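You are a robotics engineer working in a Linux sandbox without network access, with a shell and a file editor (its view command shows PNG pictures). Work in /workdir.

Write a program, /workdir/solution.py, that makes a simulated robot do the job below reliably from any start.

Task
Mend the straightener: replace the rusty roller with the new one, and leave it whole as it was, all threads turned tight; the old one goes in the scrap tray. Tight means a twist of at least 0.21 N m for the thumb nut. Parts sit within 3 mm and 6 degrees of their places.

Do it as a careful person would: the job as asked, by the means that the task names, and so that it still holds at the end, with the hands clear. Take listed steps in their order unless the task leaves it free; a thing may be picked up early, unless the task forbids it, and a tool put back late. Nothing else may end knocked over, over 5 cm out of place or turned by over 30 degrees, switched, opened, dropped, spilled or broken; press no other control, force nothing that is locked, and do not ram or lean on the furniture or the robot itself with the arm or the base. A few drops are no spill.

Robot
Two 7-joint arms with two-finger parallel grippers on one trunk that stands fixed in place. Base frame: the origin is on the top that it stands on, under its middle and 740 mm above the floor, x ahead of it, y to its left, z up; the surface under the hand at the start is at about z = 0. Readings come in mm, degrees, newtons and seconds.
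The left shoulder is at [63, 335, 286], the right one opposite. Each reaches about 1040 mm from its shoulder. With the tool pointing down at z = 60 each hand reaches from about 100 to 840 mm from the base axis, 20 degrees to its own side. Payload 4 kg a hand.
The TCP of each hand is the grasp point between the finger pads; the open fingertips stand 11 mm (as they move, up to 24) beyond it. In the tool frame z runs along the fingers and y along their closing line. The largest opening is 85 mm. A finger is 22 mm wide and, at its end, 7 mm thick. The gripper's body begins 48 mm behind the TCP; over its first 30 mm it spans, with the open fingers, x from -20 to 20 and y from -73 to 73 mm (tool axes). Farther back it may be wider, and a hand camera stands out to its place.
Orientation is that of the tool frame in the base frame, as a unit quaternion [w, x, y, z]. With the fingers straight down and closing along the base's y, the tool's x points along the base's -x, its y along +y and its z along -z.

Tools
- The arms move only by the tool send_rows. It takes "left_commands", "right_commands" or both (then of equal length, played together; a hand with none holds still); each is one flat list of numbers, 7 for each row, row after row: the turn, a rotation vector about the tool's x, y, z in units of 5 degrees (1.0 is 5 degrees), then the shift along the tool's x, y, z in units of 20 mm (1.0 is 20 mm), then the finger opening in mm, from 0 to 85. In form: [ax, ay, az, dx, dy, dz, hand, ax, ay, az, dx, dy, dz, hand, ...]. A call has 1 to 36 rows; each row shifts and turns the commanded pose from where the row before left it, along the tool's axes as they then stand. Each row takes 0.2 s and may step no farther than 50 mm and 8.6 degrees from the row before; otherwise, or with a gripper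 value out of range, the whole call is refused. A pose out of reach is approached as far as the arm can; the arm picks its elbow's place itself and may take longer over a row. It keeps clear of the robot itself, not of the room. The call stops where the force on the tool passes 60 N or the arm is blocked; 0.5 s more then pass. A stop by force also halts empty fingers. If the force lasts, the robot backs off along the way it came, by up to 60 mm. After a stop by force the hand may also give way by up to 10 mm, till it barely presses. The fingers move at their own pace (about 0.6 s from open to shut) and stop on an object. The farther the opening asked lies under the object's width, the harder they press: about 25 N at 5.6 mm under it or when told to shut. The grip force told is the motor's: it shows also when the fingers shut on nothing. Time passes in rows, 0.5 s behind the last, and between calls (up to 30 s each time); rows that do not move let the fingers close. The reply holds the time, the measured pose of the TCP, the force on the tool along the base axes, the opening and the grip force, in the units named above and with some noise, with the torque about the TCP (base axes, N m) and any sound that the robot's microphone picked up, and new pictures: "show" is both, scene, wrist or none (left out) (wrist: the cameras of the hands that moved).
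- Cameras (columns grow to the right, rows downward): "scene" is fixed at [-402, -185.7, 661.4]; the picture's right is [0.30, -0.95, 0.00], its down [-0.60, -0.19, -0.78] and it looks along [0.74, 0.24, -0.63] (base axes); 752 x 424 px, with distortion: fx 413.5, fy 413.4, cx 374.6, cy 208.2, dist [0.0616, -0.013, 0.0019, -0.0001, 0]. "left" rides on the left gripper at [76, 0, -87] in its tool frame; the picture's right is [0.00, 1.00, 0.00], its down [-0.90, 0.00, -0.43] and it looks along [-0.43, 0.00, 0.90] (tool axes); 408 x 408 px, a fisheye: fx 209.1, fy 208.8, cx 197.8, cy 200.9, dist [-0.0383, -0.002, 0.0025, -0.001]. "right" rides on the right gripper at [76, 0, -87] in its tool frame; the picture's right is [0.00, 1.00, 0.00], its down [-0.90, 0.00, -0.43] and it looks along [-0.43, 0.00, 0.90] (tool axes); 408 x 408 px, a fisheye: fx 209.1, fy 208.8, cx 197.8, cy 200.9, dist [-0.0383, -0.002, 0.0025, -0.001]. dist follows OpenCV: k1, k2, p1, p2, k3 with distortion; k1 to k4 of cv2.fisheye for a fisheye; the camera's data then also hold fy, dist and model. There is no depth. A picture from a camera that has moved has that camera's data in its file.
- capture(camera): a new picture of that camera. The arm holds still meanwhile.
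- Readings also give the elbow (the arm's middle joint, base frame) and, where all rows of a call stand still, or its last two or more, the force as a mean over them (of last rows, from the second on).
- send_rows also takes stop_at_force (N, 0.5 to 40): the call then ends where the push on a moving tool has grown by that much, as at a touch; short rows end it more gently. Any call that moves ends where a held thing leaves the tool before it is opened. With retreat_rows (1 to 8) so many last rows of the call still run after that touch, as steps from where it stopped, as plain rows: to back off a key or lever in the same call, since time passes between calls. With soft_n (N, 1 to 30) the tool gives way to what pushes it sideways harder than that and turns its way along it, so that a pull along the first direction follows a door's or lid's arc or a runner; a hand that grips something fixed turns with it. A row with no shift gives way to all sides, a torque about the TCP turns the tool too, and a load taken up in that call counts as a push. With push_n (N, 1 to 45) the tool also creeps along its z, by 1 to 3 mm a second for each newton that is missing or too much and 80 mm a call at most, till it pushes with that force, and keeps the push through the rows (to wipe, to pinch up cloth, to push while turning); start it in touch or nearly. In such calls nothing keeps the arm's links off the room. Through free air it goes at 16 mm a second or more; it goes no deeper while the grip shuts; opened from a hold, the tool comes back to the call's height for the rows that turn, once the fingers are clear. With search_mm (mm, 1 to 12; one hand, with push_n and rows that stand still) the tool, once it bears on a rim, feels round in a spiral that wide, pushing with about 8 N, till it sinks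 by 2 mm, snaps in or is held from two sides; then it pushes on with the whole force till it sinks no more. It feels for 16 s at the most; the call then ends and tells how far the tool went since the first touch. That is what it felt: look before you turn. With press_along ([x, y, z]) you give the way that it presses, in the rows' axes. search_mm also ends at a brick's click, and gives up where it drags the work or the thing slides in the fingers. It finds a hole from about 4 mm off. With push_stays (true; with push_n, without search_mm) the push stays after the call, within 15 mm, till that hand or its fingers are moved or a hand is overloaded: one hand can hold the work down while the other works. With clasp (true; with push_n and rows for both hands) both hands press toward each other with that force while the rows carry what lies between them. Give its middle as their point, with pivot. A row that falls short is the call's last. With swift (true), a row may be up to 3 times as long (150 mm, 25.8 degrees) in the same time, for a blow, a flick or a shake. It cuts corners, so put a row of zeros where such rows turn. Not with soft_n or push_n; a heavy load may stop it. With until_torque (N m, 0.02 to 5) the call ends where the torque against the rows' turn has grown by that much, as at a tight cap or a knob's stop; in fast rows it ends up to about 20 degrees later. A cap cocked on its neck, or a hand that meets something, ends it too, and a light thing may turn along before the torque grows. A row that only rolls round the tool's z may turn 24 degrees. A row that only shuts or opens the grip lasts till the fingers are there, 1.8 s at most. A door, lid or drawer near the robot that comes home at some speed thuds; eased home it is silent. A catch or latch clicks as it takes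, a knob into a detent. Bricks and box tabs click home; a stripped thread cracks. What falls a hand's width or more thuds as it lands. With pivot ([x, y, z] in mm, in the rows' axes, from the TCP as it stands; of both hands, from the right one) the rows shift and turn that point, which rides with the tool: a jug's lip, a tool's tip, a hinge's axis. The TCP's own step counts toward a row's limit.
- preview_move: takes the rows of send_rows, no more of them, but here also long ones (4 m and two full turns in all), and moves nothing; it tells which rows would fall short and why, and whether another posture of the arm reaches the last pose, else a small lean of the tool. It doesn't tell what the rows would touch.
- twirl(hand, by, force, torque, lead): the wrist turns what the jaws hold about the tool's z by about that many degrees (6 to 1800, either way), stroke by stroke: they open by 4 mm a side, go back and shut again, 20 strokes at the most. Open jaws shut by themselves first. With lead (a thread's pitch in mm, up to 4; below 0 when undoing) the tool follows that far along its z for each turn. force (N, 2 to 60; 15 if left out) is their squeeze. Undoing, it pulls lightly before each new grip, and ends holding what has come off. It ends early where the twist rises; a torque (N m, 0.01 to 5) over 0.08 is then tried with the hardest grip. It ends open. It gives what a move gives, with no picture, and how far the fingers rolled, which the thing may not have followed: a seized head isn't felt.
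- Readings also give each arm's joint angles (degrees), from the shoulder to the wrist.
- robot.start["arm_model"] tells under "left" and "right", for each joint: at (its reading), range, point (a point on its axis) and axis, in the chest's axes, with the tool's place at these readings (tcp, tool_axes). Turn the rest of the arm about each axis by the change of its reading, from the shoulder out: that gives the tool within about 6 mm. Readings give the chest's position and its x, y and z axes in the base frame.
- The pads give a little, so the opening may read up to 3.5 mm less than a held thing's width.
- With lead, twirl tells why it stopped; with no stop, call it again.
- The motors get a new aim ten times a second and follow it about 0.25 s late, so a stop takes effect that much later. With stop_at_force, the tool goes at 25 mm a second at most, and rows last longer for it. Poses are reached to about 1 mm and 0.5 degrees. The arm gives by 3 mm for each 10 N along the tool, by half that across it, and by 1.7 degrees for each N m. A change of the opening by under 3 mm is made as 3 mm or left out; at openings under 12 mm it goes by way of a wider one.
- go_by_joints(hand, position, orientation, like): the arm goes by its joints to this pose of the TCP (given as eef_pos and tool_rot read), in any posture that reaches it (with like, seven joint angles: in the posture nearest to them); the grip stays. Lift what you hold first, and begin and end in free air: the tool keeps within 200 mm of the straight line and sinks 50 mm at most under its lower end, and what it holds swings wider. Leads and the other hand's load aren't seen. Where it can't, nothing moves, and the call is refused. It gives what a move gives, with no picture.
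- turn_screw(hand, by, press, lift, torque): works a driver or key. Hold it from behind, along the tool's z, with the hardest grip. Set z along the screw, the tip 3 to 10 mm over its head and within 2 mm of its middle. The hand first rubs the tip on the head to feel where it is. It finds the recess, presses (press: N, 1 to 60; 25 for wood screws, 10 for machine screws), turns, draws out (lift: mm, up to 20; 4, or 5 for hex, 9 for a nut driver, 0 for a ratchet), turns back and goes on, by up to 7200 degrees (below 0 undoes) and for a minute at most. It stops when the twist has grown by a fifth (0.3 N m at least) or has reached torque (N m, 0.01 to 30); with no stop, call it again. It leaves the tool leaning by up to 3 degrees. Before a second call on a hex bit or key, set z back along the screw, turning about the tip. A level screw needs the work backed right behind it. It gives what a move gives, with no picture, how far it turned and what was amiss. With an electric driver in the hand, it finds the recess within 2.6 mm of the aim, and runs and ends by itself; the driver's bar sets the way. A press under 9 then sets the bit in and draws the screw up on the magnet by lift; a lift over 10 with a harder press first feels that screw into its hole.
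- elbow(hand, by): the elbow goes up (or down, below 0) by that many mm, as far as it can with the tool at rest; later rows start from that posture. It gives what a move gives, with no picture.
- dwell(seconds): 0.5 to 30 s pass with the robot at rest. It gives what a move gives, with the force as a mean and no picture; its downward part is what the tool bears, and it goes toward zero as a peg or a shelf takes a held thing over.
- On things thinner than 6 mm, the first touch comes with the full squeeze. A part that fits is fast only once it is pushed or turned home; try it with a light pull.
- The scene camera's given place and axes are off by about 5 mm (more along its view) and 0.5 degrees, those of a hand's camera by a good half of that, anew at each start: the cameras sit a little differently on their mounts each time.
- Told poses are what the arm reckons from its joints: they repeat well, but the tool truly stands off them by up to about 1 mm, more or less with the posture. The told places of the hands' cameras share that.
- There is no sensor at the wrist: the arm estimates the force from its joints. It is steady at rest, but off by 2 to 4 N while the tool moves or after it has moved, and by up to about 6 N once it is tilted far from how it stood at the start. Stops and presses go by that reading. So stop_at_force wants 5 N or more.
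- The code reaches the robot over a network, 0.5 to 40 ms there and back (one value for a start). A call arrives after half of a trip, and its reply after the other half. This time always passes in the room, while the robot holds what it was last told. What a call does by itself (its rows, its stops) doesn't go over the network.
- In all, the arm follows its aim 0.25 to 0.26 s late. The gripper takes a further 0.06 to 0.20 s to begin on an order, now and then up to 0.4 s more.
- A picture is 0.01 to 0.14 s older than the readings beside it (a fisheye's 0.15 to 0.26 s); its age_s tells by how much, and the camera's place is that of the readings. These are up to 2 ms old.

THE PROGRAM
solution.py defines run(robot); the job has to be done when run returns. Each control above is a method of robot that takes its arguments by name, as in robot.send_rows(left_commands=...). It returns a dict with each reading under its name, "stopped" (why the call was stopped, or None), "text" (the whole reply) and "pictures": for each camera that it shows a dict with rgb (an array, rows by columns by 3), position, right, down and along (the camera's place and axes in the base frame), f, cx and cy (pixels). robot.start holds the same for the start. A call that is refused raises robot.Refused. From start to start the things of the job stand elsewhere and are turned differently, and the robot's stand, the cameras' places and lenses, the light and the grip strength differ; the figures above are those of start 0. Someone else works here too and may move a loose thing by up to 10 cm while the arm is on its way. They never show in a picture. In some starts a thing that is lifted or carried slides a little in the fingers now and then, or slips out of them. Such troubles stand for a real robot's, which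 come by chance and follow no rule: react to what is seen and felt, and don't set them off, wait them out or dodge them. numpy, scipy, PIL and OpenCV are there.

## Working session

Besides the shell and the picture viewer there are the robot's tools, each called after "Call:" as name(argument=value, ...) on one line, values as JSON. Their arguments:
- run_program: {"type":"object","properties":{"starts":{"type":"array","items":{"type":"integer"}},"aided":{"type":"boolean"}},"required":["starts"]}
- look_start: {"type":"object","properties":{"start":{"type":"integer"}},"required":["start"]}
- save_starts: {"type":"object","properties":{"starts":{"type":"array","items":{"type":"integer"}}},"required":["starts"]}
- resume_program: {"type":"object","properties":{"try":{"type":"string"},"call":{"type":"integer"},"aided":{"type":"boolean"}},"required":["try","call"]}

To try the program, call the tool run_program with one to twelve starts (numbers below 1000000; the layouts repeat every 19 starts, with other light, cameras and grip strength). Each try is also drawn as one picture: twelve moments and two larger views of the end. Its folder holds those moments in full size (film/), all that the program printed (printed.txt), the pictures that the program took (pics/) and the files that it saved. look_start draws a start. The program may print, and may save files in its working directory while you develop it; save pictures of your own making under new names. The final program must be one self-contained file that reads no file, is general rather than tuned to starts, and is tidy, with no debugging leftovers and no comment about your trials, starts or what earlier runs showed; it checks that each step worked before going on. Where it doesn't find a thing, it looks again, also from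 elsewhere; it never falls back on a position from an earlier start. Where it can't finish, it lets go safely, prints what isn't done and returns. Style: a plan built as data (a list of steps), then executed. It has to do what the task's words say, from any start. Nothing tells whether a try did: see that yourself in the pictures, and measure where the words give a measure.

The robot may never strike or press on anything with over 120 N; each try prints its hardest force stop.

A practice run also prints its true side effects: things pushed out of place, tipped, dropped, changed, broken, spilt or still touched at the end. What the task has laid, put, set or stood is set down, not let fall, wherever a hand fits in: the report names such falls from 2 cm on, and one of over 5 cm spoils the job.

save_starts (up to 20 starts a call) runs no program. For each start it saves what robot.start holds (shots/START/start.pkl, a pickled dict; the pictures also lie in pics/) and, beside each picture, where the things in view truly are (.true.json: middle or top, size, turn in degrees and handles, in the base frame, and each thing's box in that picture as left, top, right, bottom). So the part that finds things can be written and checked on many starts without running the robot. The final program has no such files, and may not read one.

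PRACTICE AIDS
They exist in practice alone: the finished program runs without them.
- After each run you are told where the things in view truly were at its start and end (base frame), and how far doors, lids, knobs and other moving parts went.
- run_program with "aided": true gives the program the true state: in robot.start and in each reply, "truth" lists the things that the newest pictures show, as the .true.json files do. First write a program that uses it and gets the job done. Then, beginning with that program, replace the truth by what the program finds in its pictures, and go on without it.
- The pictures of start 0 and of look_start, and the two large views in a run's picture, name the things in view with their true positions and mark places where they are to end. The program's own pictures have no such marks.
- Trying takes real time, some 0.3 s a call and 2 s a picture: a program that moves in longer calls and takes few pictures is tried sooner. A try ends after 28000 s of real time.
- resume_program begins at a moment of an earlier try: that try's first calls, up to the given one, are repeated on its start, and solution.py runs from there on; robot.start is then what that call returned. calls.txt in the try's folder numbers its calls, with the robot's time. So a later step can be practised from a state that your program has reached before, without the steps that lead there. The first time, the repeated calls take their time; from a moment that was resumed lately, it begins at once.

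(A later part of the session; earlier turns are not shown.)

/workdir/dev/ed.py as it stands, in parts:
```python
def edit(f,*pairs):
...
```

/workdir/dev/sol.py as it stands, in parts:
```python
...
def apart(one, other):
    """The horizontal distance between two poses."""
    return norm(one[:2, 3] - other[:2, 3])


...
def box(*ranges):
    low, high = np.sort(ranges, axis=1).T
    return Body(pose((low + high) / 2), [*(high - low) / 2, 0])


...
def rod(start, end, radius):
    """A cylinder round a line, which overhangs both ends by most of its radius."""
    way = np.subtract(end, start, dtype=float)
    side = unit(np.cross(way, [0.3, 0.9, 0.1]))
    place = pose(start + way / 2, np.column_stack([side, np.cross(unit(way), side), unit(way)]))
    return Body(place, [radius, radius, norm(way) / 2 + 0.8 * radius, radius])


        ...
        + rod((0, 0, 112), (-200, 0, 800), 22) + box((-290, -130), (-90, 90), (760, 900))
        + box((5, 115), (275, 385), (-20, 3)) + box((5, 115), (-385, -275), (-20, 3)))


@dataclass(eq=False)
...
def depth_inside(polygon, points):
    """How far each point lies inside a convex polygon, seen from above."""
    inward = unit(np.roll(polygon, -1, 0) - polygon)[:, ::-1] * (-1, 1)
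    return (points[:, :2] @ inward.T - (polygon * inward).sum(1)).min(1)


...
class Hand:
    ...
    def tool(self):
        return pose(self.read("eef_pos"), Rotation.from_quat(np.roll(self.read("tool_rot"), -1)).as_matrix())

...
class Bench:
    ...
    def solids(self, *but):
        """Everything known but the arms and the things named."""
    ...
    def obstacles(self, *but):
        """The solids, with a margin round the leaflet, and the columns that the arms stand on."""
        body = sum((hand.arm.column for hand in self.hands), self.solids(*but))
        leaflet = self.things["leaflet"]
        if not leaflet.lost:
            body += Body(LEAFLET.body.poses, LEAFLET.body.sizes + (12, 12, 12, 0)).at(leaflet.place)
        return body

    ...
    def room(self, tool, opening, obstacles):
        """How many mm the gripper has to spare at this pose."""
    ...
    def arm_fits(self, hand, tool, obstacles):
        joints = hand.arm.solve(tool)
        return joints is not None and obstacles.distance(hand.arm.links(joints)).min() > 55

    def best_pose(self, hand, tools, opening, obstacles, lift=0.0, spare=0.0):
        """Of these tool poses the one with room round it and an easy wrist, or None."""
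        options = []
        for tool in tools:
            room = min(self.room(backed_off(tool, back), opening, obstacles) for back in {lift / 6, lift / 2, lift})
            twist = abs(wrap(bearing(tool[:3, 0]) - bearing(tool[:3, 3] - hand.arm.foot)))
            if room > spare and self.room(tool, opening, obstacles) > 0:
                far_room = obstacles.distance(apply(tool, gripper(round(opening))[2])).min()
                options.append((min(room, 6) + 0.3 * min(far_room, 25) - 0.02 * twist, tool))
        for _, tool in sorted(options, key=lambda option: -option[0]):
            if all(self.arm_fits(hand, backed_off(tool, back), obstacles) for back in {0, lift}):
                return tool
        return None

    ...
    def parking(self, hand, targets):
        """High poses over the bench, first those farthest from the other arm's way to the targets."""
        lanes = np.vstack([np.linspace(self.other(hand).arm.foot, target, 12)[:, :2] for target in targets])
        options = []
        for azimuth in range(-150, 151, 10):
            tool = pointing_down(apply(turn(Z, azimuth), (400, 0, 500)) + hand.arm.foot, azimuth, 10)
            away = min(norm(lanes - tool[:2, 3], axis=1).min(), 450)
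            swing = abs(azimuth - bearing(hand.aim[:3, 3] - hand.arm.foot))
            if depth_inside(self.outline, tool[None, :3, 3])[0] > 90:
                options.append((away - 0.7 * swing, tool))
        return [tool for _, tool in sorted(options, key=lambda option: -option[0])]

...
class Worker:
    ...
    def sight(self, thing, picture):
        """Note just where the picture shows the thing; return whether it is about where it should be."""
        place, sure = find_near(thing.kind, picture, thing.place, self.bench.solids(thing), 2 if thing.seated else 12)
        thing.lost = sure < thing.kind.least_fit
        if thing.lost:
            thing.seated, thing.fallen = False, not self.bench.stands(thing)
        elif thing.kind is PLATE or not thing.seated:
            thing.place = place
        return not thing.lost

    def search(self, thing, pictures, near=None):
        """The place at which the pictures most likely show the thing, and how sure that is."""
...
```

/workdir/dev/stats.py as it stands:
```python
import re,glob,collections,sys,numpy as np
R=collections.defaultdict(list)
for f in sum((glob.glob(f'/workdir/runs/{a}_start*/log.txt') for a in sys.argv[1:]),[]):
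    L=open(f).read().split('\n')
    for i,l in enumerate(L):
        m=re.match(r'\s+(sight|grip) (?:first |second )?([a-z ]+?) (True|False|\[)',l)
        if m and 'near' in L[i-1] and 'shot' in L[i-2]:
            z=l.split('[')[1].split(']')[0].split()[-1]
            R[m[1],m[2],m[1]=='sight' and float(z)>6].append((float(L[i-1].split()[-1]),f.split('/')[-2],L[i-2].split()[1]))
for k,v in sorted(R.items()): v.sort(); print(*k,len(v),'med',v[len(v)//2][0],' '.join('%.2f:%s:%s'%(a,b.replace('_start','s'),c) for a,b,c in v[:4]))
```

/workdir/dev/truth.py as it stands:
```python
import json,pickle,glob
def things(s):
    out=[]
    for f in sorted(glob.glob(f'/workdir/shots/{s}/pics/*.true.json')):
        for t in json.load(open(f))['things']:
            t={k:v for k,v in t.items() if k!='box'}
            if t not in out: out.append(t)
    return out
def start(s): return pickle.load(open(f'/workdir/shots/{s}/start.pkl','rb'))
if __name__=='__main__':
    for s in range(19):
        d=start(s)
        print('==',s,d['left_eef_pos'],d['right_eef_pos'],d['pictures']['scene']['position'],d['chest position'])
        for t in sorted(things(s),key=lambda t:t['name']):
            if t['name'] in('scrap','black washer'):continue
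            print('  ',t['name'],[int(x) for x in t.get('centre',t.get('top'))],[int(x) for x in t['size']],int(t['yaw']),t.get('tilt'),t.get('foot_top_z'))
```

View /workdir/dev/v.png

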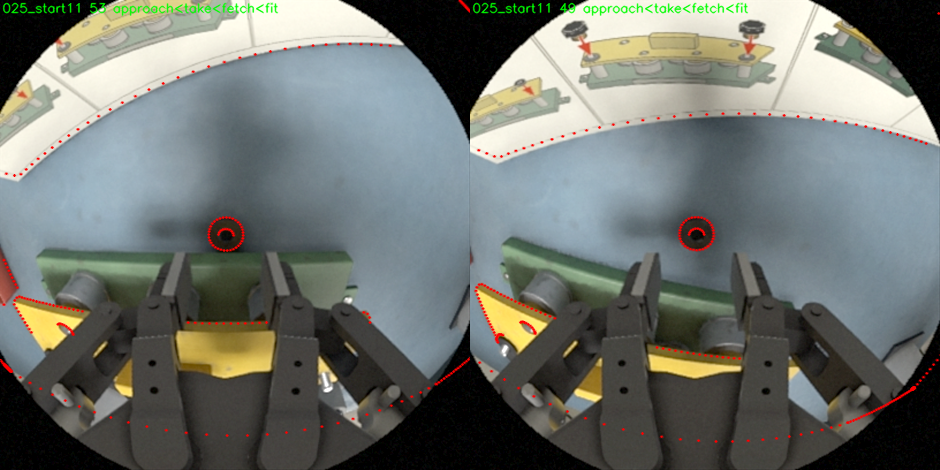

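```bash
cd /workdir/dev && cat > e.py <<'E'
from ed import edit
edit('20_things.py',
("""        + box((5, 115), (275, 385), (-20, 3)) + box((5, 115), (-385, -275), (-20, 3)))
""","""        + box((5, 115), (275, 385), (-20, 3)) + box((5, 115), (-385, -275), (-20, 3)))
MAST_MARGIN = rod((-84, 0, 400), (-200, 0, 800), 70)
"""))
edit('60_bench.py',
('''        """The solids, with a margin round the leaflet, and the columns that the arms stand on."""
        body = sum((hand.arm.column for hand in self.hands), self.solids(*but))
''','''        """The solids, with margins round the mast and the leaflet, and the columns that the arms stand on."""
        body = sum((hand.arm.column for hand in self.hands), self.solids(*but) + MAST_MARGIN)
'''),
("""        options = []
        for azimuth in range(-150, 151, 10):
""","""        obstacles, options = self.obstacles(), []
        for azimuth in range(-150, 151, 10):
"""),
("""            if depth_inside(self.outline, tool[None, :3, 3])[0] > 90:
                options.append""","""            if (depth_inside(self.outline, tool[None, :3, 3])[0] > 90
                    and self.room(tool, hand.opening, obstacles) > 20 and self.arm_fits(hand, tool, obstacles)):
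                options.append"""))
edit('70_job.py',
("""        thing.lost = sure < thing.kind.least_fit
""","""        as_expected = not thing.seated and apart(place, thing.place) < 1.5
        thing.lost = sure < thing.kind.least_fit - 0.1 * as_expected
"""))
E
python3 e.py && ./build.sh ../solution.py debug.py && ./build.sh sol.py && python3 stats.py 025; grep -h "near " ../runs/025*/log.txt | awk '{print $NF}' | sort -n | head -40 | tr '\n' ' '; grep -h "sight" ../runs/025*/log.txt | grep False | cut -c1-150; grep -c REFUSED ../runs/025*/log.txt
```

```text
grip collar False 20 med 0.71 0.62:025s15:29 0.64:025s17:38 0.66:025s3:41 0.66:025s9:41
grip new roller False 13 med 0.77 0.67:025s15:35 0.69:025s14:35 0.73:025s17:35 0.74:025s11:38
grip nut False 40 med 0.63 0.45:025s15:12 0.47:025s14:12 0.48:025s17:12 0.48:025s9:12
grip plate False 20 med 0.96 0.53:025s11:25 0.94:025s15:25 0.94:025s17:25 0.94:025s9:44
grip rusty roller False 11 med 0.72 0.44:025s16:32 0.67:025s11:32 0.68:025s17:32 0.70:025s15:32
grip washer False 40 med 0.9 0.70:025s16:46 0.80:025s14:22 0.81:025s15:22 0.83:025s17:15
sight collar False 20 med 0.92 0.86:025s12:30 0.86:025s16:39 0.87:025s12:37 0.88:025s14:37
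sight collar True 20 med 0.77 0.69:025s15:39 0.69:025s3:42 0.71:025s15:28 0.71:025s16:41
sight new roller False 16 med 0.85 0.68:025s17:34 0.70:025s11:34 0.76:025s16:36 0.77:025s14:34
sight new roller True 10 med 0.74 0.57:025s15:36 0.62:025s17:36 0.65:025s11:39 0.67:025s3:39
sight nut False 40 med 0.86 0.70:025s11:59 0.72:025s12:13 0.72:025s17:13 0.73:025s11:20
sight plate False 20 med 0.97 0.95:025s14:26 0.96:025s10:26 0.96:025s10:40 0.96:025s11:26
sight plate True 20 med 0.95 0.90:025s17:24 0.93:025s18:42 0.93:025s9:24 0.94:025s12:42
sight rusty roller False 10 med 0.87 0.84:025s15:33 0.85:025s14:33 0.85:025s18:33 0.86:025s16:34
sight rusty roller True 10 med 0.85 0.77:025s12:31 0.77:025s16:31 0.78:025s15:31 0.84:025s10:31
sight washer False 45 med 0.92 0.07:025s12:46 0.15:025s17:43 0.48:025s11:53 0.79:025s18:43
sight washer True 40 med 0.91 0.79:025s9:51 0.83:025s14:45 0.84:025s17:46 0.85:025s17:21
0.07 0.15 0.44 0.45 0.47 0.48 0.48 0.48 0.48 0.51 0.53 0.55 0.55 0.56 0.57 0.59 0.59 0.60 0.60 0.60 0.61 0.61 0.61 0.61 0.62 0.62 0.62 0.62 0.62 0.63 0.63 0.63 0.64 0.64 0.64 0.65 0.65 0.65 0.66 0.66     sight second washer False [ 353.11 -120.23   -5.1 ] err [ -0.89 -67.23   0.4 ] tilt 0/0
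    sight first washer False [479.81   9.44  -0.9 ] err [55.81 26.44  0.6 ] tilt 0/0
../runs/025_start10/log.txt:0
../runs/025_start11/log.txt:0
../runs/025_start12/log.txt:0
../runs/025_start14/log.txt:14
../runs/025_start15/log.txt:22
../runs/025_start16/log.txt:4
../runs/025_start17/log.txt:0
../runs/025_start18/log.txt:0
../runs/025_start3/log.txt:0
../runs/025_start9/log.txt:0
```

```bash
cd /workdir/dev && cat > tq.py <<'E'
import re,glob,sys,numpy as np
for r in sys.argv[1:]:
  for f in sorted(glob.glob(f'../runs/{r}*/log.txt')):
    out=[];un=[];cur=[]
    for l in open(f):
        if l.startswith('STEP screw') or l.startswith('STEP take the hands'):
            if cur: out.append(f"un {np.median(un):+.2f}±{np.std(un):.2f} n{len(un)} -> {' '.join('%.2f'%c for c in cur[-6:])}")
            un=[];cur=[]
        m=re.search(r'\] (-?[\d.]+) [\d.]+ \[',l)
        if m and 'grip_anew<screw_on' in l: un.append(float(m[1]))
        if m and 'move<tighten' in l: cur.append(float(m[1]))
    print(f[8:-8].ljust(15),' | '.join(out))
E
python3 tq.py 025
```

```text
025_start10     un +0.10±0.07 n11 -> 0.56 0.42 0.62 0.68 1.01 | un +0.12±0.06 n11 -> 0.37 0.69 0.91 0.77
025_start11     un -0.07±0.05 n12 -> 0.41 0.27 0.07 0.15 0.62 0.65 | un -0.04±0.10 n13 -> 0.33 0.00 0.09 0.52 0.58 0.54
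025_start12     un -0.23±0.07 n13 -> 0.14 0.13 0.12 0.30 0.47 0.38 | un -0.14±0.10 n12 -> 0.17 0.18 0.44 0.42 0.23 0.69
025_start14     un +0.02±0.09 n13 -> 0.02 -0.03 0.48 0.55 0.57 0.62 | un +0.08±0.16 n12 -> 0.34 0.26 0.51 0.58 0.69 0.72
025_start15     un +0.05±0.04 n11 -> 0.48 0.55 0.62 0.71 | un +0.04±0.06 n11 -> 0.32 0.42 0.39 0.60 0.62 0.94
025_start16     un +0.07±0.05 n28 -> 0.67 0.81 0.83 | un +0.09±0.04 n11 -> 0.46 0.48 0.57 0.71 0.56 0.79
025_start17     un -0.06±0.07 n11 -> 0.28 0.48 0.04 0.22 0.39 0.56 | un -0.10±0.09 n12 -> -0.04 -0.07 -0.04 0.46 0.77 0.50
025_start18     un +0.03±0.07 n11 -> 0.27 0.36 0.56 0.67 0.82 | un +0.02±0.05 n11 -> 0.34 0.29 0.34 0.39 0.60 0.76
025_start3      un -0.01±0.06 n11 -> 0.42 0.52 0.76 | un -0.04±0.07 n18 -> 0.44 0.05 0.12 0.18 0.45 0.89
025_start9      un -0.02±0.09 n11 -> 0.18 0.16 0.25 0.46 0.54 0.58 | un +0.05±0.10 n11 -> 0.58 0.60 0.54 0.56 0.56 0.80
```

Call:
run_program(starts=[19,20,21,22,23,24,25,26,27,32,33,35], aided=true)

```text
start 19: the program ran to its end; ended at 1084 s after 394 calls; force stops 0; side effects: none; picture: runs/026_start19/film.png
truly, at the start (base frame, mm): roller middle [260.0, -21.0, 35.0], turned -120.0 degrees; roller middle [222.0, -85.0, 35.0], turned -120.0 degrees; roller middle [184.0, -149.0, 35.0], turned -120.0 degrees; roller middle [4.0, -164.0, 15.0], turned -61.0 degrees; roller middle [165.0, -95.0, 35.0], turned -120.0 degrees; bridge plate middle [203.0, -74.0, 77.0], turned -120.0 degrees; black washer middle [241.0, 34.0, 70.0], turned -120.0 degrees; black washer middle [127.0, -159.0, 70.0], turned -120.0 degrees; thumb nut middle [241.0, 34.0, 86.0], turned -120.0 degrees; thumb nut middle [127.0, -159.0, 89.0], turned -151.0 degrees;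 rusty roller middle [203.0, -31.0, 35.0], turned -120.0 degrees; scrap top [364.0, 188.0, 4.0], turned -92.0 degrees; leaflet middle [447.0, -196.0, 132.0], turned -119.0 degrees; scrap tray middle [364.0, 188.0, 17.0], turned -92.0 degrees
truly, at the end (base frame, mm): roller middle [260.0, -21.0, 35.0], turned -120.0 degrees; roller middle [222.0, -85.0, 35.0], turned -120.0 degrees; roller middle [184.0, -149.0, 35.0], turned -120.0 degrees; roller middle [203.0, -31.0, 35.0], turned 2.0 degrees; roller middle [165.0, -95.0, 35.0], turned -120.0 degrees; bridge plate middle [203.0, -74.0, 77.0], turned -121.0 degrees; black washer middle [240.0, 34.0, 70.0], turned -134.0 degrees; black washer middle [127.0, -159.0, 70.0], turned -134.0 degrees; thumb nut middle [241.0, 34.0, 86.0], turned -102.0 degrees; thumb nut middle [127.0, -159.0, 86.0], turned 145.0 degrees; rusty roller middle [362.0, 187.0, 19.0], turned -31.0 degrees; scrap top [364.0, 188.0, 4.0], turned -92.0 degrees
While trying to take off its collar: the collar slipped out of the fingers
The straightener is mended.
cpu 36.5

start 20: the program ran to its end; ended at 1130 s after 394 calls; force stops 0; side effects: none; picture: runs/026_start20/film.png
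truly, at the start (base frame, mm): roller middle [532.0, 129.0, 27.0], turned -165.0 degrees; roller middle [460.0, 111.0, 27.0], turned -165.0 degrees; roller middle [389.0, 92.0, 27.0], turned -165.0 degrees; roller middle [240.0, 251.0, 7.0], turned -154.0 degrees; bronze collar middle [485.0, 163.0, 46.0], turned -165.0 degrees; roller middle [413.0, 144.0, 27.0], turned -165.0 degrees; bronze collar middle [413.0, 144.0, 46.0], turned -165.0 degrees; bridge plate middle [455.0, 132.0, 69.0], turned -165.0 degrees; black washer middle [558.0, 182.0, 62.0], turned -165.0 degrees; black washer middle [341.0, 125.0, 62.0], turned -165.0 degrees; thumb nut middle [558.0, 182.0, 78.0], turned -165.0 degrees; thumb nut middle [341.0, 125.0, 79.0], turned 47.0 degrees; rusty roller middle [485.0, 163.0, 27.0], turned -165.0 degrees; scrap top [749.0, 123.0, -4.0], turned -163.0 degrees; leaflet middle [452.0, -134.0, 124.0], turned -175.0 degrees
truly, at the end (base frame, mm): roller middle [532.0, 129.0, 27.0], turned -165.0 degrees; roller middle [460.0, 111.0, 27.0], turned -165.0 degrees; roller middle [389.0, 92.0, 27.0], turned -165.0 degrees; roller middle [485.0, 163.0, 27.0], turned -112.0 degrees; bronze collar middle [485.0, 163.0, 46.0], turned -164.0 degrees; roller middle [413.0, 144.0, 27.0], turned -165.0 degrees; bronze collar middle [413.0, 144.0, 46.0], turned -165.0 degrees; bridge plate middle [455.0, 132.0, 69.0], turned -165.0 degrees; black washer middle [557.0, 182.0, 62.0], turned -169.0 degrees; black washer middle [341.0, 125.0, 62.0], turned -167.0 degrees; thumb nut middle [558.0, 182.0, 78.0], turned -150.0 degrees; thumb nut middle [341.0, 125.0, 78.0], turned -142.0 degrees; rusty roller middle [746.0, 122.0, 11.0], turned 167.0 degrees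; scrap top [749.0, 123.0, -4.0], turned -163.0 degrees; leaflet middle [452.0, -134.0, 124.0], turned -175.0 degrees
The straightener is mended.
cpu 56.7

start 21: the program ran to its end; ended at 1029 s after 389 calls; force stops 0; side effects: none; picture: runs/026_start21/film.png
truly, at the start (base frame, mm): roller middle [332.0, -43.0, 30.0], turned -87.0 degrees; roller middle [336.0, -117.0, 30.0], turned -87.0 degrees; roller middle [339.0, -191.0, 30.0], turned -87.0 degrees; roller middle [355.0, -301.0, 10.0], turned 136.0 degrees; roller middle [293.0, -156.0, 30.0], turned -87.0 degrees; bridge plate middle [314.0, -118.0, 71.0], turned -87.0 degrees; black washer middle [286.0, -7.0, 65.0], turned -87.0 degrees; black washer middle [297.0, -231.0, 65.0], turned -87.0 degrees; thumb nut middle [286.0, -7.0, 81.0], turned -87.0 degrees; thumb nut middle [297.0, -231.0, 83.0], turned 127.0 degrees; rusty roller middle [290.0, -82.0, 30.0], turned -87.0 degrees; scrap top [311.0, 226.0, -1.0], turned -85.0 degrees; leaflet middle [615.0, -184.0, 127.0], turned -77.0 degrees; scrap tray middle [311.0, 226.0, 12.0], turned -85.0 degrees
truly, at the end (base frame, mm): roller middle [332.0, -43.0, 30.0], turned -87.0 degrees; roller middle [336.0, -117.0, 30.0], turned -87.0 degrees; roller middle [339.0, -191.0, 30.0], turned -87.0 degrees; roller middle [290.0, -82.0, 30.0], turned 108.0 degrees; roller middle [293.0, -156.0, 30.0], turned -87.0 degrees; bridge plate middle [314.0, -118.0, 71.0], turned -87.0 degrees; black washer middle [286.0, -7.0, 65.0], turned -89.0 degrees; black washer middle [297.0, -230.0, 65.0], turned -88.0 degrees; thumb nut middle [286.0, -7.0, 81.0], turned -82.0 degrees; thumb nut middle [297.0, -231.0, 81.0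], turned -96.0 degrees; rusty roller middle [312.0, 227.0, 14.0], turned -26.0 degrees; scrap top [311.0, 226.0, -1.0], turned -85.0 degrees
The straightener is mended.
cpu 42.8

start 22: the program ran to its end; ended at 552 s after 231 calls; force stops 0; side effects: none; picture: runs/026_start22/film.png
truly, at the start (base frame, mm): roller middle [249.0, -112.0, 32.0], turned -98.0 degrees; roller middle [238.0, -185.0, 32.0], turned -98.0 degrees; roller middle [228.0, -259.0, 32.0], turned -98.0 degrees; roller middle [116.0, -260.0, 12.0], turned -12.0 degrees; roller middle [190.0, -216.0, 32.0], turned -98.0 degrees; bridge plate middle [217.0, -182.0, 74.0], turned -98.0 degrees; black washer middle [212.0, -68.0, 67.0], turned -98.0 degrees; black washer middle [179.0, -290.0, 67.0], turned -98.0 degrees; thumb nut middle [211.0, -68.0, 85.0], turned 6.0 degrees; thumb nut middle [179.0, -290.0, 84.0], turned 39.0 degrees; rusty roller middle [200.0, -142.0, 32.0], turned -98.0 degrees; scrap top [217.0, 104.0, 1.0], turned -127.0 degrees; leaflet middle [519.0, -313.0, 130.0], turned -103.0 degrees
truly, at the end (base frame, mm): roller middle [249.0, -112.0, 32.0], turned -98.0 degrees; bronze collar middle [249.0, -112.0, 52.0], turned -98.0 degrees; roller middle [238.0, -185.0, 32.0], turned -98.0 degrees; bronze collar middle [238.0, -185.0, 52.0], turned -98.0 degrees; roller middle [228.0, -259.0, 32.0], turned -98.0 degrees; bronze collar middle [228.0, -259.0, 52.0], turned -98.0 degrees; roller middle [116.0, -260.0, 12.0], turned -12.0 degrees; bronze collar middle [351.0, 64.0, 2.0], turned -38.0 degrees; roller middle [190.0, -216.0, 32.0], turned -98.0 degrees; bronze collar middle [190.0, -216.0, 52.0], turned -98.0 degrees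; bridge plate middle [328.0, -224.0, 14.0], turned -98.0 degrees; black washer middle [289.0, 7.0, 0.0], turned -83.0 degrees; black washer middle [457.0, -33.0, 0.0], turned -173.0 degrees; thumb nut middle [145.0, -32.0, 11.0], turned -70.0 degrees; thumb nut middle [370.0, -23.0, 11.0], turned -131.0 degrees; rusty roller middle [218.0, 105.0, 16.0], turned -49.0 degrees
While trying to fit the new roller: no hand can move the new roller
While trying to fit the new roller: no hand can move the new roller
While trying to fit the new roller: no hand can move the new roller
While trying to fit the new roller: no hand can move the new roller
While trying to fit the new roller: no hand can move the new roller
While trying to fit the new roller: no hand can move the new roller
Not done: fit the new roller; put the collar back; put the plate back; put the first washer back; put the second washer back; scre
cpu 27.1

start 23: the program ran to its end; ended at 1197 s after 430 calls; force stops 0; side effects: none; picture: runs/026_start23/film.png
truly, at the start (base frame, mm): roller middle [272.0, 133.0, 25.0], turned -103.0 degrees; roller middle [256.0, 61.0, 25.0], turned -103.0 degrees; roller middle [239.0, -11.0, 25.0], turned -103.0 degrees; roller middle [98.0, -1.0, 5.0], turned 74.0 degrees; roller middle [204.0, 35.0, 25.0], turned -103.0 degrees; bridge plate middle [234.0, 66.0, 67.0], turned -103.0 degrees; black washer middle [238.0, 180.0, 61.0], turned -103.0 degrees; black washer middle [187.0, -38.0, 61.0], turned -103.0 degrees; thumb nut middle [238.0, 180.0, 77.0], turned 60.0 degrees; thumb nut middle [187.0, -38.0, 77.0], turned -103.0 degrees; rusty roller middle [221.0, 107.0, 25.0], turned -103.0 degrees; scrap top [367.0, 325.0, -6.0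], turned -89.0 degrees; leaflet middle [496.0, -35.0, 123.0], turned -93.0 degrees; scrap tray middle [367.0, 325.0, 8.0], turned -89.0 degrees
truly, at the end (base frame, mm): roller middle [272.0, 133.0, 25.0], turned -103.0 degrees; roller middle [256.0, 61.0, 25.0], turned -103.0 degrees; roller middle [239.0, -11.0, 25.0], turned -103.0 degrees; roller middle [221.0, 107.0, 25.0], turned -135.0 degrees; roller middle [204.0, 35.0, 25.0], turned -103.0 degrees; bridge plate middle [235.0, 67.0, 67.0], turned -103.0 degrees; black washer middle [238.0, 180.0, 61.0], turned -105.0 degrees; black washer middle [187.0, -38.0, 61.0], turned -105.0 degrees; thumb nut middle [238.0, 180.0, 77.0], turned -123.0 degrees; thumb nut middle [187.0, -38.0, 77.0], turned -83.0 degrees; rusty roller middle [368.0, 322.0, 9.0], turned -13.0 degrees; scrap top [367.0, 325.0, -6.0], turned -89.0 degrees
The straightener is mended.
cpu 35.3

start 24: the program ran to its end; ended at 473 s after 142 calls; force stops 0; side effects: none; picture: runs/026_start24/film.png
truly, at the start (base frame, mm): roller middle [561.0, 70.0, 25.0], turned -170.0 degrees; roller middle [488.0, 57.0, 25.0], turned -170.0 degrees; roller middle [415.0, 43.0, 25.0], turned -170.0 degrees; roller middle [249.0, -97.0, 5.0], turned 172.0 degrees; roller middle [443.0, 93.0, 25.0], turned -170.0 degrees; bridge plate middle [484.0, 78.0, 67.0], turned -170.0 degrees; black washer middle [590.0, 120.0, 61.0], turned -170.0 degrees; black washer middle [370.0, 80.0, 61.0], turned -170.0 degrees; thumb nut middle [590.0, 120.0, 78.0], turned -163.0 degrees; thumb nut middle [370.0, 80.0, 77.0], turned -170.0 degrees; rusty roller middle [516.0, 107.0, 25.0], turned -170.0 degrees; scrap top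 [856.0, 185.0, -6.0], turned -172.0 degrees; leaflet middle [485.0, -214.0, 123.0], turned -166.0 degrees
truly, at the end (base frame, mm): roller middle [561.0, 70.0, 25.0], turned -170.0 degrees; roller middle [488.0, 57.0, 25.0], turned -170.0 degrees; roller middle [415.0, 43.0, 25.0], turned -170.0 degrees; roller middle [249.0, -97.0, 5.0], turned 172.0 degrees; roller middle [443.0, 93.0, 25.0], turned -170.0 degrees; bridge plate middle [484.0, 78.0, 67.0], turned -170.0 degrees; black washer middle [577.0, 0.0, -7.0], turned 130.0 degrees; black washer middle [370.0, 80.0, 61.0], turned -170.0 degrees; thumb nut middle [681.0, 199.0, 4.0], turned 107.0 degrees; thumb nut middle [316.0, 83.0, 7.0], turned 147.0 degrees; rusty roller middle [516.0, 107.0, 25.0], turned -170.0 degrees; scrap top [856.0, 185.0, -6.0], turned -172.0 degrees; leaflet middle [485.0, -214.0, 123.0], turned -166.0 degrees
While trying to unscrew the second nut: the second nut slipped out of the fingers
While trying to unscrew the second nut: no hand can take the second nut
While trying to unscrew the second nut: no hand can take the second nut
While trying to unscrew the second nut: no hand can take the second nut
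While trying to unscrew the second nut: no hand can take the second nut
While trying to unscrew the second nut: no hand can take the second nut
Not done: unscrew the second nut; take off the second washer; take off the plate; find the rusty roller; take off its collar; put 
cpu 56.4

start 25: the program ran to its end; ended at 616 s after 239 calls; force stops 0; side effects: none; picture: runs/026_start25/film.png
truly, at the start (base frame, mm): roller middle [246.0, 80.0, 26.0], turned -104.0 degrees; bronze collar middle [246.0, 80.0, 45.0], turned -104.0 degrees; roller middle [228.0, 8.0, 26.0], turned -104.0 degrees; bronze collar middle [228.0, 8.0, 45.0], turned -104.0 degrees; roller middle [209.0, -64.0, 26.0], turned -104.0 degrees; bronze collar middle [209.0, -64.0, 45.0], turned -104.0 degrees; roller middle [127.0, -218.0, 6.0], turned 180.0 degrees; roller middle [176.0, -17.0, 26.0], turned -104.0 degrees; bridge plate middle [206.0, 13.0, 67.0], turned -104.0 degrees; black washer middle [213.0, 127.0, 61.0], turned -104.0 degrees; black washer middle [157.0, -90.0, 61.0], turned -104.0 degrees; thumb nut middle [213.0, 127.0, 77.0], turned -104.0 degrees; thumb nut middle [157.0, -90.0, 78.0], turned 53.0 degrees; rusty roller middle [194.0, 55.0, 26.0], turned -104.0 degrees; scrap top [377.0, 292.0, -5.0], turned -83.0 degrees; leaflet middle [536.0, -33.0, 123.0], turned -108.0 degrees
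truly, at the end (base frame, mm): roller middle [246.0, 80.0, 26.0], turned -104.0 degrees; bronze collar middle [246.0, 80.0, 45.0], turned -104.0 degrees; roller middle [228.0, 8.0, 26.0], turned -104.0 degrees; bronze collar middle [228.0, 8.0, 45.0], turned -104.0 degrees; roller middle [209.0, -64.0, 26.0], turned -104.0 degrees; bronze collar middle [209.0, -64.0, 45.0], turned -104.0 degrees; roller middle [448.0, -359.0, 6.0], turned 47.0 degrees; bronze collar middle [391.0, 160.0, -5.0], turned -119.0 degrees; roller middle [176.0, -17.0, 26.0], turned -104.0 degrees; bronze collar middle [176.0, -17.0, 45.0], turned -104.0 degrees; bridge plate middle [320.0, -32.0, 8.0], turned -105.0 degrees; black washer middle [208.0, 208.0, -7.0], turned -104.0 degrees; black washer middle [313.0, 177.0, -7.0], turned -119.0 degrees; thumb nut middle [144.0, 152.0, 4.0], turned -93.0 degrees; thumb nut middle [393.0, -273.0, 4.0], turned -176.0 degrees; rusty roller middle [377.0, 295.0, 10.0], turned -107.0 degrees
While trying to fit the new roller: the right arm was stopped (right hand): the arm was blocked (hand on something outside); the c
While trying to fit the new roller: the right arm was stopped (right hand): the arm was blocked; the commanded pose is now the mea
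While trying to fit the new roller: the right arm was stopped (right hand): the arm was blocked; the commanded pose is now the mea
While trying to fit the new roller: the right arm was stopped (right hand): the arm was blocked (hand on something outside); the c
While trying to fit the new roller: the right arm was stopped (right hand): the arm was blocked; the commanded pose is now the mea
While trying to fit the new roller: the right arm was stopped (right hand): the arm was blocked (hand on something outside); the c
While trying to free the hands: the right arm was stopped (right hand): the arm was blocked; the commanded pose is now the measure
While trying to free the hands: the right arm was stopped (right hand): the arm was blocked; the commanded pose is now the measure
Not done: fit the new roller; put the collar back; put the plate back; put the first washer back; put the second washer back; scre
cpu 33.0

start 26: the program ran to its end; ended at 1008 s after 367 calls; force stops 0; side effects: none; picture: runs/026_start26/film.png
truly, at the start (base frame, mm): roller middle [488.0, -43.0, 31.0], turned 176.0 degrees; roller middle [414.0, -38.0, 31.0], turned 176.0 degrees; roller middle [340.0, -32.0, 31.0], turned 176.0 degrees; roller middle [282.0, 95.0, 11.0], turned -90.0 degrees; roller middle [380.0, 9.0, 31.0], turned 176.0 degrees; bridge plate middle [415.0, -16.0, 72.0], turned 176.0 degrees; black washer middle [529.0, -2.0, 66.0], turned 176.0 degrees; black washer middle [305.0, 14.0, 66.0], turned 176.0 degrees; thumb nut middle [529.0, -2.0, 84.0], turned -174.0 degrees; thumb nut middle [305.0, 14.0, 85.0], turned 103.0 degrees; rusty roller middle [454.0, 3.0, 31.0], turned 176.0 degrees; scrap top [721.0, -143.0, 0.0], turned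 -148.0 degrees; leaflet middle [387.0, -250.0, 128.0], turned 171.0 degrees
truly, at the end (base frame, mm): roller middle [488.0, -43.0, 31.0], turned 176.0 degrees; roller middle [414.0, -38.0, 31.0], turned 176.0 degrees; roller middle [340.0, -32.0, 31.0], turned 176.0 degrees; roller middle [454.0, 4.0, 31.0], turned -77.0 degrees; roller middle [380.0, 9.0, 31.0], turned 176.0 degrees; bridge plate middle [415.0, -16.0, 73.0], turned 176.0 degrees; black washer middle [529.0, -1.0, 66.0], turned 172.0 degrees; black washer middle [305.0, 14.0, 66.0], turned -138.0 degrees; thumb nut middle [529.0, -2.0, 82.0], turned 167.0 degrees; thumb nut middle [305.0, 14.0, 82.0], turned -118.0 degrees; rusty roller middle [719.0, -144.0, 15.0], turned -164.0 degrees; scrap top [721.0, -143.0, 0.0], turned -148.0 degrees; leaflet middle [387.0, -250.0, 128.0], turned 171.0 degrees
The straightener is mended.
cpu 30.2

start 27: the program ran to its end; ended at 1034 s after 383 calls; force stops 0; side effects: none; picture: runs/026_start27/film.png
truly, at the start (base frame, mm): roller middle [532.0, -38.0, 29.0], turned 177.0 degrees; roller middle [458.0, -34.0, 29.0], turned 177.0 degrees; roller middle [384.0, -31.0, 29.0], turned 177.0 degrees; roller middle [260.0, -54.0, 9.0], turned -88.0 degrees; roller middle [423.0, 11.0, 29.0], turned 177.0 degrees; bridge plate middle [459.0, -12.0, 71.0], turned 177.0 degrees; black washer middle [572.0, 4.0, 64.0], turned 177.0 degrees; black washer middle [348.0, 15.0, 64.0], turned 177.0 degrees; thumb nut middle [572.0, 4.0, 81.0], turned 177.0 degrees; thumb nut middle [348.0, 15.0, 82.0], turned -78.0 degrees; rusty roller middle [497.0, 8.0, 29.0], turned 177.0 degrees; scrap top [742.0, -86.0, -2.0], turned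 164.0 degrees; leaflet middle [437.0, -347.0, 127.0], turned 177.0 degrees
truly, at the end (base frame, mm): roller middle [532.0, -38.0, 29.0], turned 177.0 degrees; roller middle [458.0, -34.0, 29.0], turned 177.0 degrees; roller middle [384.0, -31.0, 29.0], turned 177.0 degrees; roller middle [497.0, 8.0, 29.0], turned -70.0 degrees; roller middle [423.0, 11.0, 29.0], turned 177.0 degrees; bridge plate middle [459.0, -12.0, 71.0], turned 178.0 degrees; black washer middle [572.0, 5.0, 64.0], turned 180.0 degrees; black washer middle [348.0, 15.0, 64.0], turned 178.0 degrees; thumb nut middle [572.0, 4.0, 81.0], turned -162.0 degrees; thumb nut middle [348.0, 15.0, 81.0], turned -97.0 degrees; rusty roller middle [739.0, -83.0, 13.0], turned -151.0 degrees; scrap top [742.0, -86.0, -2.0], turned 164.0 degrees; leaflet middle [437.0, -347.0, 127.0], turned 177.0 degrees
The straightener is mended.
cpu 31.3

start 32: the program ran to its end; ended at 1176 s after 468 calls; force stops 0; side effects: none; picture: runs/026_start32/film.png
truly, at the start (base frame, mm): roller middle [202.0, -75.0, 28.0], turned -101.0 degrees; roller middle [188.0, -148.0, 28.0], turned -101.0 degrees; roller middle [174.0, -220.0, 28.0], turned -101.0 degrees; roller middle [246.0, -214.0, 8.0], turned 102.0 degrees; roller middle [138.0, -176.0, 28.0], turned -101.0 degrees; bridge plate middle [166.0, -144.0, 70.0], turned -101.0 degrees; black washer middle [166.0, -29.0, 63.0], turned -101.0 degrees; black washer middle [124.0, -250.0, 63.0], turned -101.0 degrees; thumb nut middle [166.0, -29.0, 81.0], turned -137.0 degrees; thumb nut middle [124.0, -250.0, 80.0], turned -101.0 degrees; rusty roller middle [152.0, -103.0, 28.0], turned -101.0 degrees; scrap top [328.0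, 166.0, -3.0], turned -67.0 degrees; leaflet middle [434.0, -276.0, 126.0], turned -114.0 degrees; scrap tray middle [328.0, 166.0, 11.0], turned -67.0 degrees
truly, at the end (base frame, mm): roller middle [188.0, -148.0, 28.0], turned -101.0 degrees; roller middle [174.0, -220.0, 28.0], turned -101.0 degrees; roller middle [152.0, -103.0, 28.0], turned 15.0 degrees; roller middle [138.0, -176.0, 28.0], turned -101.0 degrees; bridge plate middle [166.0, -144.0, 70.0], turned -101.0 degrees; black washer middle [123.0, -249.0, 63.0], turned -97.0 degrees; thumb nut middle [166.0, -29.0, 80.0], turned 17.0 degrees; thumb nut middle [124.0, -250.0, 80.0], turned -114.0 degrees; rusty roller middle [326.0, 164.0, 12.0], turned -37.0 degrees
The straightener is mended.
cpu 32.0

start 33: the program ran to its end; ended at 1108 s after 410 calls; force stops 0; side effects: none; picture: runs/026_start33/film.png
truly, at the start (base frame, mm): roller middle [409.0, 145.0, 26.0], turned -142.0 degrees; roller middle [351.0, 100.0, 26.0], turned -142.0 degrees; roller middle [293.0, 54.0, 26.0], turned -142.0 degrees; roller middle [197.0, -63.0, 6.0], turned -114.0 degrees; bronze collar middle [353.0, 157.0, 45.0], turned -142.0 degrees; roller middle [295.0, 111.0, 26.0], turned -142.0 degrees; bronze collar middle [295.0, 111.0, 45.0], turned -142.0 degrees; bridge plate middle [337.0, 117.0, 67.0], turned -142.0 degrees; black washer middle [412.0, 203.0, 61.0], turned -142.0 degrees; black washer middle [236.0, 65.0, 61.0], turned -142.0 degrees; thumb nut middle [412.0, 203.0, 78.0], turned -159.0 degrees; thumb nut middle [236.0, 65.0, 77.0], turned -142.0 degrees; rusty roller middle [353.0, 157.0, 26.0], turned -142.0 degrees; scrap top [580.0, 290.0,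 -5.0], turned -139.0 degrees; leaflet middle [550.0, -42.0, 123.0], turned -139.0 degrees; scrap tray middle [580.0, 290.0, 8.0], turned -139.0 degrees
truly, at the end (base frame, mm): roller middle [409.0, 145.0, 26.0], turned -142.0 degrees; roller middle [351.0, 100.0, 26.0], turned -142.0 degrees; roller middle [293.0, 54.0, 26.0], turned -142.0 degrees; roller middle [353.0, 157.0, 26.0], turned -139.0 degrees; bronze collar middle [353.0, 157.0, 45.0], turned -144.0 degrees; roller middle [295.0, 111.0, 26.0], turned -142.0 degrees; bronze collar middle [295.0, 111.0, 45.0], turned -142.0 degrees; bridge plate middle [337.0, 117.0, 67.0], turned -142.0 degrees; black washer middle [412.0, 203.0, 61.0], turned -140.0 degrees; black washer middle [235.0, 65.0, 61.0], turned -144.0 degrees; thumb nut middle [412.0, 203.0, 77.0], turned 27.0 degrees; thumb nut middle [236.0, 65.0, 77.0], turned -127.0 degrees; rusty roller middle [578.0, 289.0, 10.0], turned -94.0 degrees; scrap top [580.0, 290.0, -5.0], turned -139.0 degrees
The straightener is mended.
cpu 33.4

start 35: the program ran to its end; ended at 1355 s after 518 calls; force stops 0; side effects: none; picture: runs/026_start35/film.png
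truly, at the start (base frame, mm): roller middle [181.0, 24.0, 32.0], turned -39.0 degrees; roller middle [239.0, -22.0, 32.0], turned -39.0 degrees; roller middle [296.0, -68.0, 32.0], turned -39.0 degrees; roller middle [104.0, -119.0, 12.0], turned 179.0 degrees; bronze collar middle [182.0, -33.0, 51.0], turned -39.0 degrees; roller middle [240.0, -79.0, 32.0], turned -39.0 degrees; bronze collar middle [240.0, -79.0, 51.0], turned -39.0 degrees; bridge plate middle [225.0, -39.0, 74.0], turned -39.0 degrees; black washer middle [124.0, 14.0, 67.0], turned -39.0 degrees; black washer middle [299.0, -126.0, 67.0], turned -39.0 degrees; thumb nut middle [124.0, 14.0, 84.0], turned -37.0 degrees; thumb nut middle [299.0, -126.0, 83.0], turned -39.0 degrees; rusty roller middle [182.0, -33.0, 32.0], turned -39.0 degrees; leaflet middle [424.0, 106.0, 129.0], turned -57.0 degrees
truly, at the end (base frame, mm): roller middle [181.0, 24.0, 32.0], turned -39.0 degrees; roller middle [239.0, -22.0, 32.0], turned -39.0 degrees; roller middle [296.0, -68.0, 32.0], turned -39.0 degrees; roller middle [182.0, -34.0, 32.0], turned -130.0 degrees; bronze collar middle [182.0, -33.0, 51.0], turned -38.0 degrees; roller middle [240.0, -79.0, 32.0], turned -39.0 degrees; bronze collar middle [240.0, -79.0, 51.0], turned -39.0 degrees; bridge plate middle [225.0, -39.0, 74.0], turned -39.0 degrees; black washer middle [123.0, 13.0, 67.0], turned -40.0 degrees; black washer middle [299.0, -126.0, 67.0], turned -39.0 degrees; thumb nut middle [124.0, 14.0, 83.0], turned -65.0 degrees; thumb nut middle [299.0, -126.0, 83.0], turned -32.0 degrees; rusty roller middle [10.0, 190.0, 16.0], turned 19.0 degrees; scrap top [24.0, 190.0, 1.0], turned -40.0 degrees; leaflet middle [424.0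, 106.0, 129.0], turned -57.0 degrees
While trying to take off the plate: the plate does not keep still
While trying to put the plate back: the plate did not stay where it was put
The straightener is mended.
cpu 45.6
```

```bash
cd /workdir/dev && cat lg.sh state.py shots.py; ./lg.sh 026_start25 "STEP fit the new" "STEP free" 330 | head -50
```

```text
#!/bin/sh
# lg.sh run from to
awk "/$2/,/$3/" /workdir/runs/$1/log.txt | sed -E 's/ \[(-?[0-9]+, ){6}-?[0-9]+\]//; s/<attempt.*<run//; s/<attempt//; s/ +/ /g; s/\{.stopped.: .stopped in row [0-9]+ \((left|right) hand\)//; s/, /,/g' | cut -c1-${4:-150}
# rebuild a Mechanic from a saved shot
from shots import *
import truth,re
class FakeRobot:
    class Refused(Exception): pass
def mech(run,n):
    s=int(re.search(r'start(\d+)',run).group(1))
    r=FakeRobot()
    try: r.start=pickle.load(open(f'/workdir/runs/{run}/start0.pkl','rb'))
    except Exception: r.start=truth.start(s if s<38 else s%19)
    m=Mechanic(r); p=load(run,n); d=p.d; b=m.bench
    b.frame=d['frame']; b.outline=d['outline']; b.stacks=d['stacks']
    if b.frame is not None: b.level=b.frame[2,3]
    for k,(pl,lost,seated,seat) in d['things'].items(): t=b.things[k]; t.place,t.lost,t.seated,t.seat=pl,lost,seated,seat
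    m.hands.sort(key=lambda h:list(d['hands']).index(h.side))
    if 'readings' in d: m.hands[0].readings.update(d['readings'])
    for h in m.hands:
        tool,gap,held,grip=d['hands'][h.side]; h.aim=tool; h.opening=gap; h.held=held and b.things[held]; h.grip=grip
    if 'reserved' in d: b.reserved=Body(*d['reserved'])
    m.p=p
    return m
def topview(b,extra=(),text='',k=0.5):
    xs,ys=np.arange(950,-300,-1/k),np.arange(700,-700,-1/k); P=grid(xs,ys,[0]); im=np.full((len(P),3),60,np.uint8)
    im[depth_inside(b.outline,P)>0]=(150,170,200)
    def paint(body,col):
        for pl,sz in zip(body.poses,body.sizes):
            pts=Body(pl,sz).skin(10); pts=pts[pts[:,2]<400]
            if len(pts): cv2.fillConvexPoly(im,cv2.convexHull(np.column_stack([(700-pts[:,1])*k,(950-pts[:,0])*k]).astype(np.int32)),col)
    im=im.reshape(len(xs),len(ys),3)
    paint(b.reserved,(190,210,160)); paint(MAST+b.hands[0].arm.column+b.hands[1].arm.column,(90,90,90)); paint(FRAME.at(b.frame),(0,120,0))
    C=dict(black=(0,0,0),yellow=(230,200,0),steel=(255,255,255),rust=(140,60,0),red=(220,0,0),paper=(235,235,235))
    for t in sorted([t for t in b.things.values() if not t.lost],key=lambda t:t.place[2,3]): paint(t.kind.body.at(t.place),C[t.kind.colour])
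    for e in extra: paint(e,(255,0,255))
    cv2.putText(im,text+' '+b.hands[0].side,(4,14),0,.5,(0,255,0)); return im
from sol import *; from viz import *; import pickle,glob,time,sys
np.set_printoptions(suppress=True,linewidth=200,precision=2)
def load(run,n,corr=None):
    d=pickle.load(open(f'/workdir/runs/{run}/shot{n:03d}.pkl','rb'))
    p=Picture(d['data'],d['bench'],d['corr'] if corr is None else corr,Body(*d['robot'])); p.d=d; p.tag=d['tag']; p.n=n
    b=Bench([]); b.frame=d['frame']; b.outline=d['outline']; b.stacks=d['stacks']
    if b.frame is not None: b.level=b.frame[2,3]
    for k,(pl,lost,seated,seat) in d['things'].items(): t=b.things[k]; t.place,t.lost,t.seated,t.seat=pl,lost,seated,seat
    p.b=b; return p
def every(run): return [load(run,int(f[-7:-4])) for f in sorted(glob.glob(f'/workdir/runs/{run}/shot???.pkl'))]
STEP fit the new roller
 #207 567.8 r se move<go [376.9,293.3,120.4] [0.1,-1.2,-3.6] 0.1 54.3 
 #208 572.9 r go go<reach [149.0,-185.0,121.4] [-1.5,-0.4,-3.7] -0.05 54.3 
 #209 573.8 r se move<go [149.0,-184.9,84.7] [-1.0,-1.4,-2.2] 0.24 54.3 
 shot 34 right approach<take<fetch<fit
 near steel moved [ 6.11 -2.03 0. ] sure 0.77
 sight new roller True [ 127.64 -217.57 -9. ] err [ 0.64 0.43 -0. ] tilt 0/0
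 #212 575.7 r go go<reach [156.0,-187.4,85.3] [-2.2,-1.6,-3.4] 0.18 54.3 
 shot 35 right approach<take<fetch<fit
 near steel moved [ 0.11 -0.1 0. ] sure 0.90
 sight new roller True [ 127.74 -217.67 -9. ] err [ 0.74 0.33 -0. ] tilt 0/0
 #215 577.5 r se move<feel [155.9,-187.4,85.3] [-2.1,-1.7,-3.4] 0.17 54.3 
 #216 581.4 r se feel<grasp [131.7,-212.7,24.7] [0.6,0.6,-0.1] 0.03 54.3 
 #217 583.0 r se set_opening<grasp [132.0,-213.0,24.7] [0.9,0.0,0.0] 0.08 38.8 
 #218 586.3 r se lift<take [156.8,-187.6,85.3] [0.0,-1.9,-3.8] -0.05 38.8 
 #219 588.6 r se move<go [156.6,-187.6,251.9] [-1.3,-2.1,-5.2] -0.09 38.8 
 #220 592.3 r go go<reach [419.1,-363.6,253.3] [-1.4,-0.9,-3.3] 0.08 38.8 {'stopped': 'stopped (right hand): the arm was blocked (hand on something outside); the commanded pose is now the measured one','the right wrist leant on something,up to 33 N': '','stops so far': 1,'stopped (right hand)': 'the arm was blocked (hand on some
While trying to fit the new roller: the right arm was stopped (right hand): the arm was blocked (hand on something outside); the commanded pose is now the measured one
 #221 593.5 r go go<reach [420.6,-364.4,248.8] [0.2,-1.2,-4.0] 0.12 38.8 {'stopped': 'stopped (right hand): the arm was blocked; the commanded pose is now the measured one','the right wrist leant on something,up to 30 N': '','stops so far': 2,'stopped (right hand)': 'the arm was blocked; the commanded pose is now the measured on
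While trying to fit the new roller: the right arm was stopped (right hand): the arm was blocked; the commanded pose is now the measured one
 #222 594.7 r go go<reach [424.2,-365.1,244.9] [0.4,0.2,-3.9] 0.27 38.8 {'stopped': 'stopped (right hand): the arm was blocked; the commanded pose is now the measured one','the right wrist leant on something,up to 35 N': '','stops so far': 3,'stopped (right hand)': 'the arm was blocked; the commanded pose is now the measured one
While trying to fit the new roller: the right arm was stopped (right hand): the arm was blocked; the commanded pose is now the measured one
 #223 595.9 r go go<reach [427.6,-365.7,240.1] [-1.9,-1.0,-3.2] 0.16 38.8 {'stopped': 'stopped (right hand): the arm was blocked (hand on something outside); the commanded pose is now the measured one','the right wrist leant on something,up to 42 N': '','stops so far': 4,'stopped (right hand)': 'the arm was blocked (hand on some
While trying to fit the new roller: the right arm was stopped (right hand): the arm was blocked (hand on something outside); the commanded pose is now the measured one
 #224 597.0 r go go<reach [431.6,-366.6,234.9] [-2.9,-0.1,-1.1] -0.01 38.8 {'stopped': 'stopped (right hand): the arm was blocked; the commanded pose is now the measured one','the right wrist leant on something,up to 41 N': '','stops so far': 5,'stopped (right hand)': 'the arm was blocked; the commanded pose is now the measured 
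While trying to fit the new roller: the right arm was stopped (right hand): the arm was blocked; the commanded pose is now the measured one
 #225 598.2 r go go<reach [433.4,-367.5,230.2] [-1.9,0.8,-2.8] 0.12 38.8 {'stopped': 'stopped (right hand): the arm was blocked (hand on something outside); the commanded pose is now the measured one','the right wrist leant on something,up to 40 N': '','stops so far': 6,'stopped (right hand)': 'the arm was blocked (hand on somet
While trying to fit the new roller: the right arm was stopped (right hand): the arm was blocked (hand on something outside); the commanded pose is now the measured one
STEP free the hands
```

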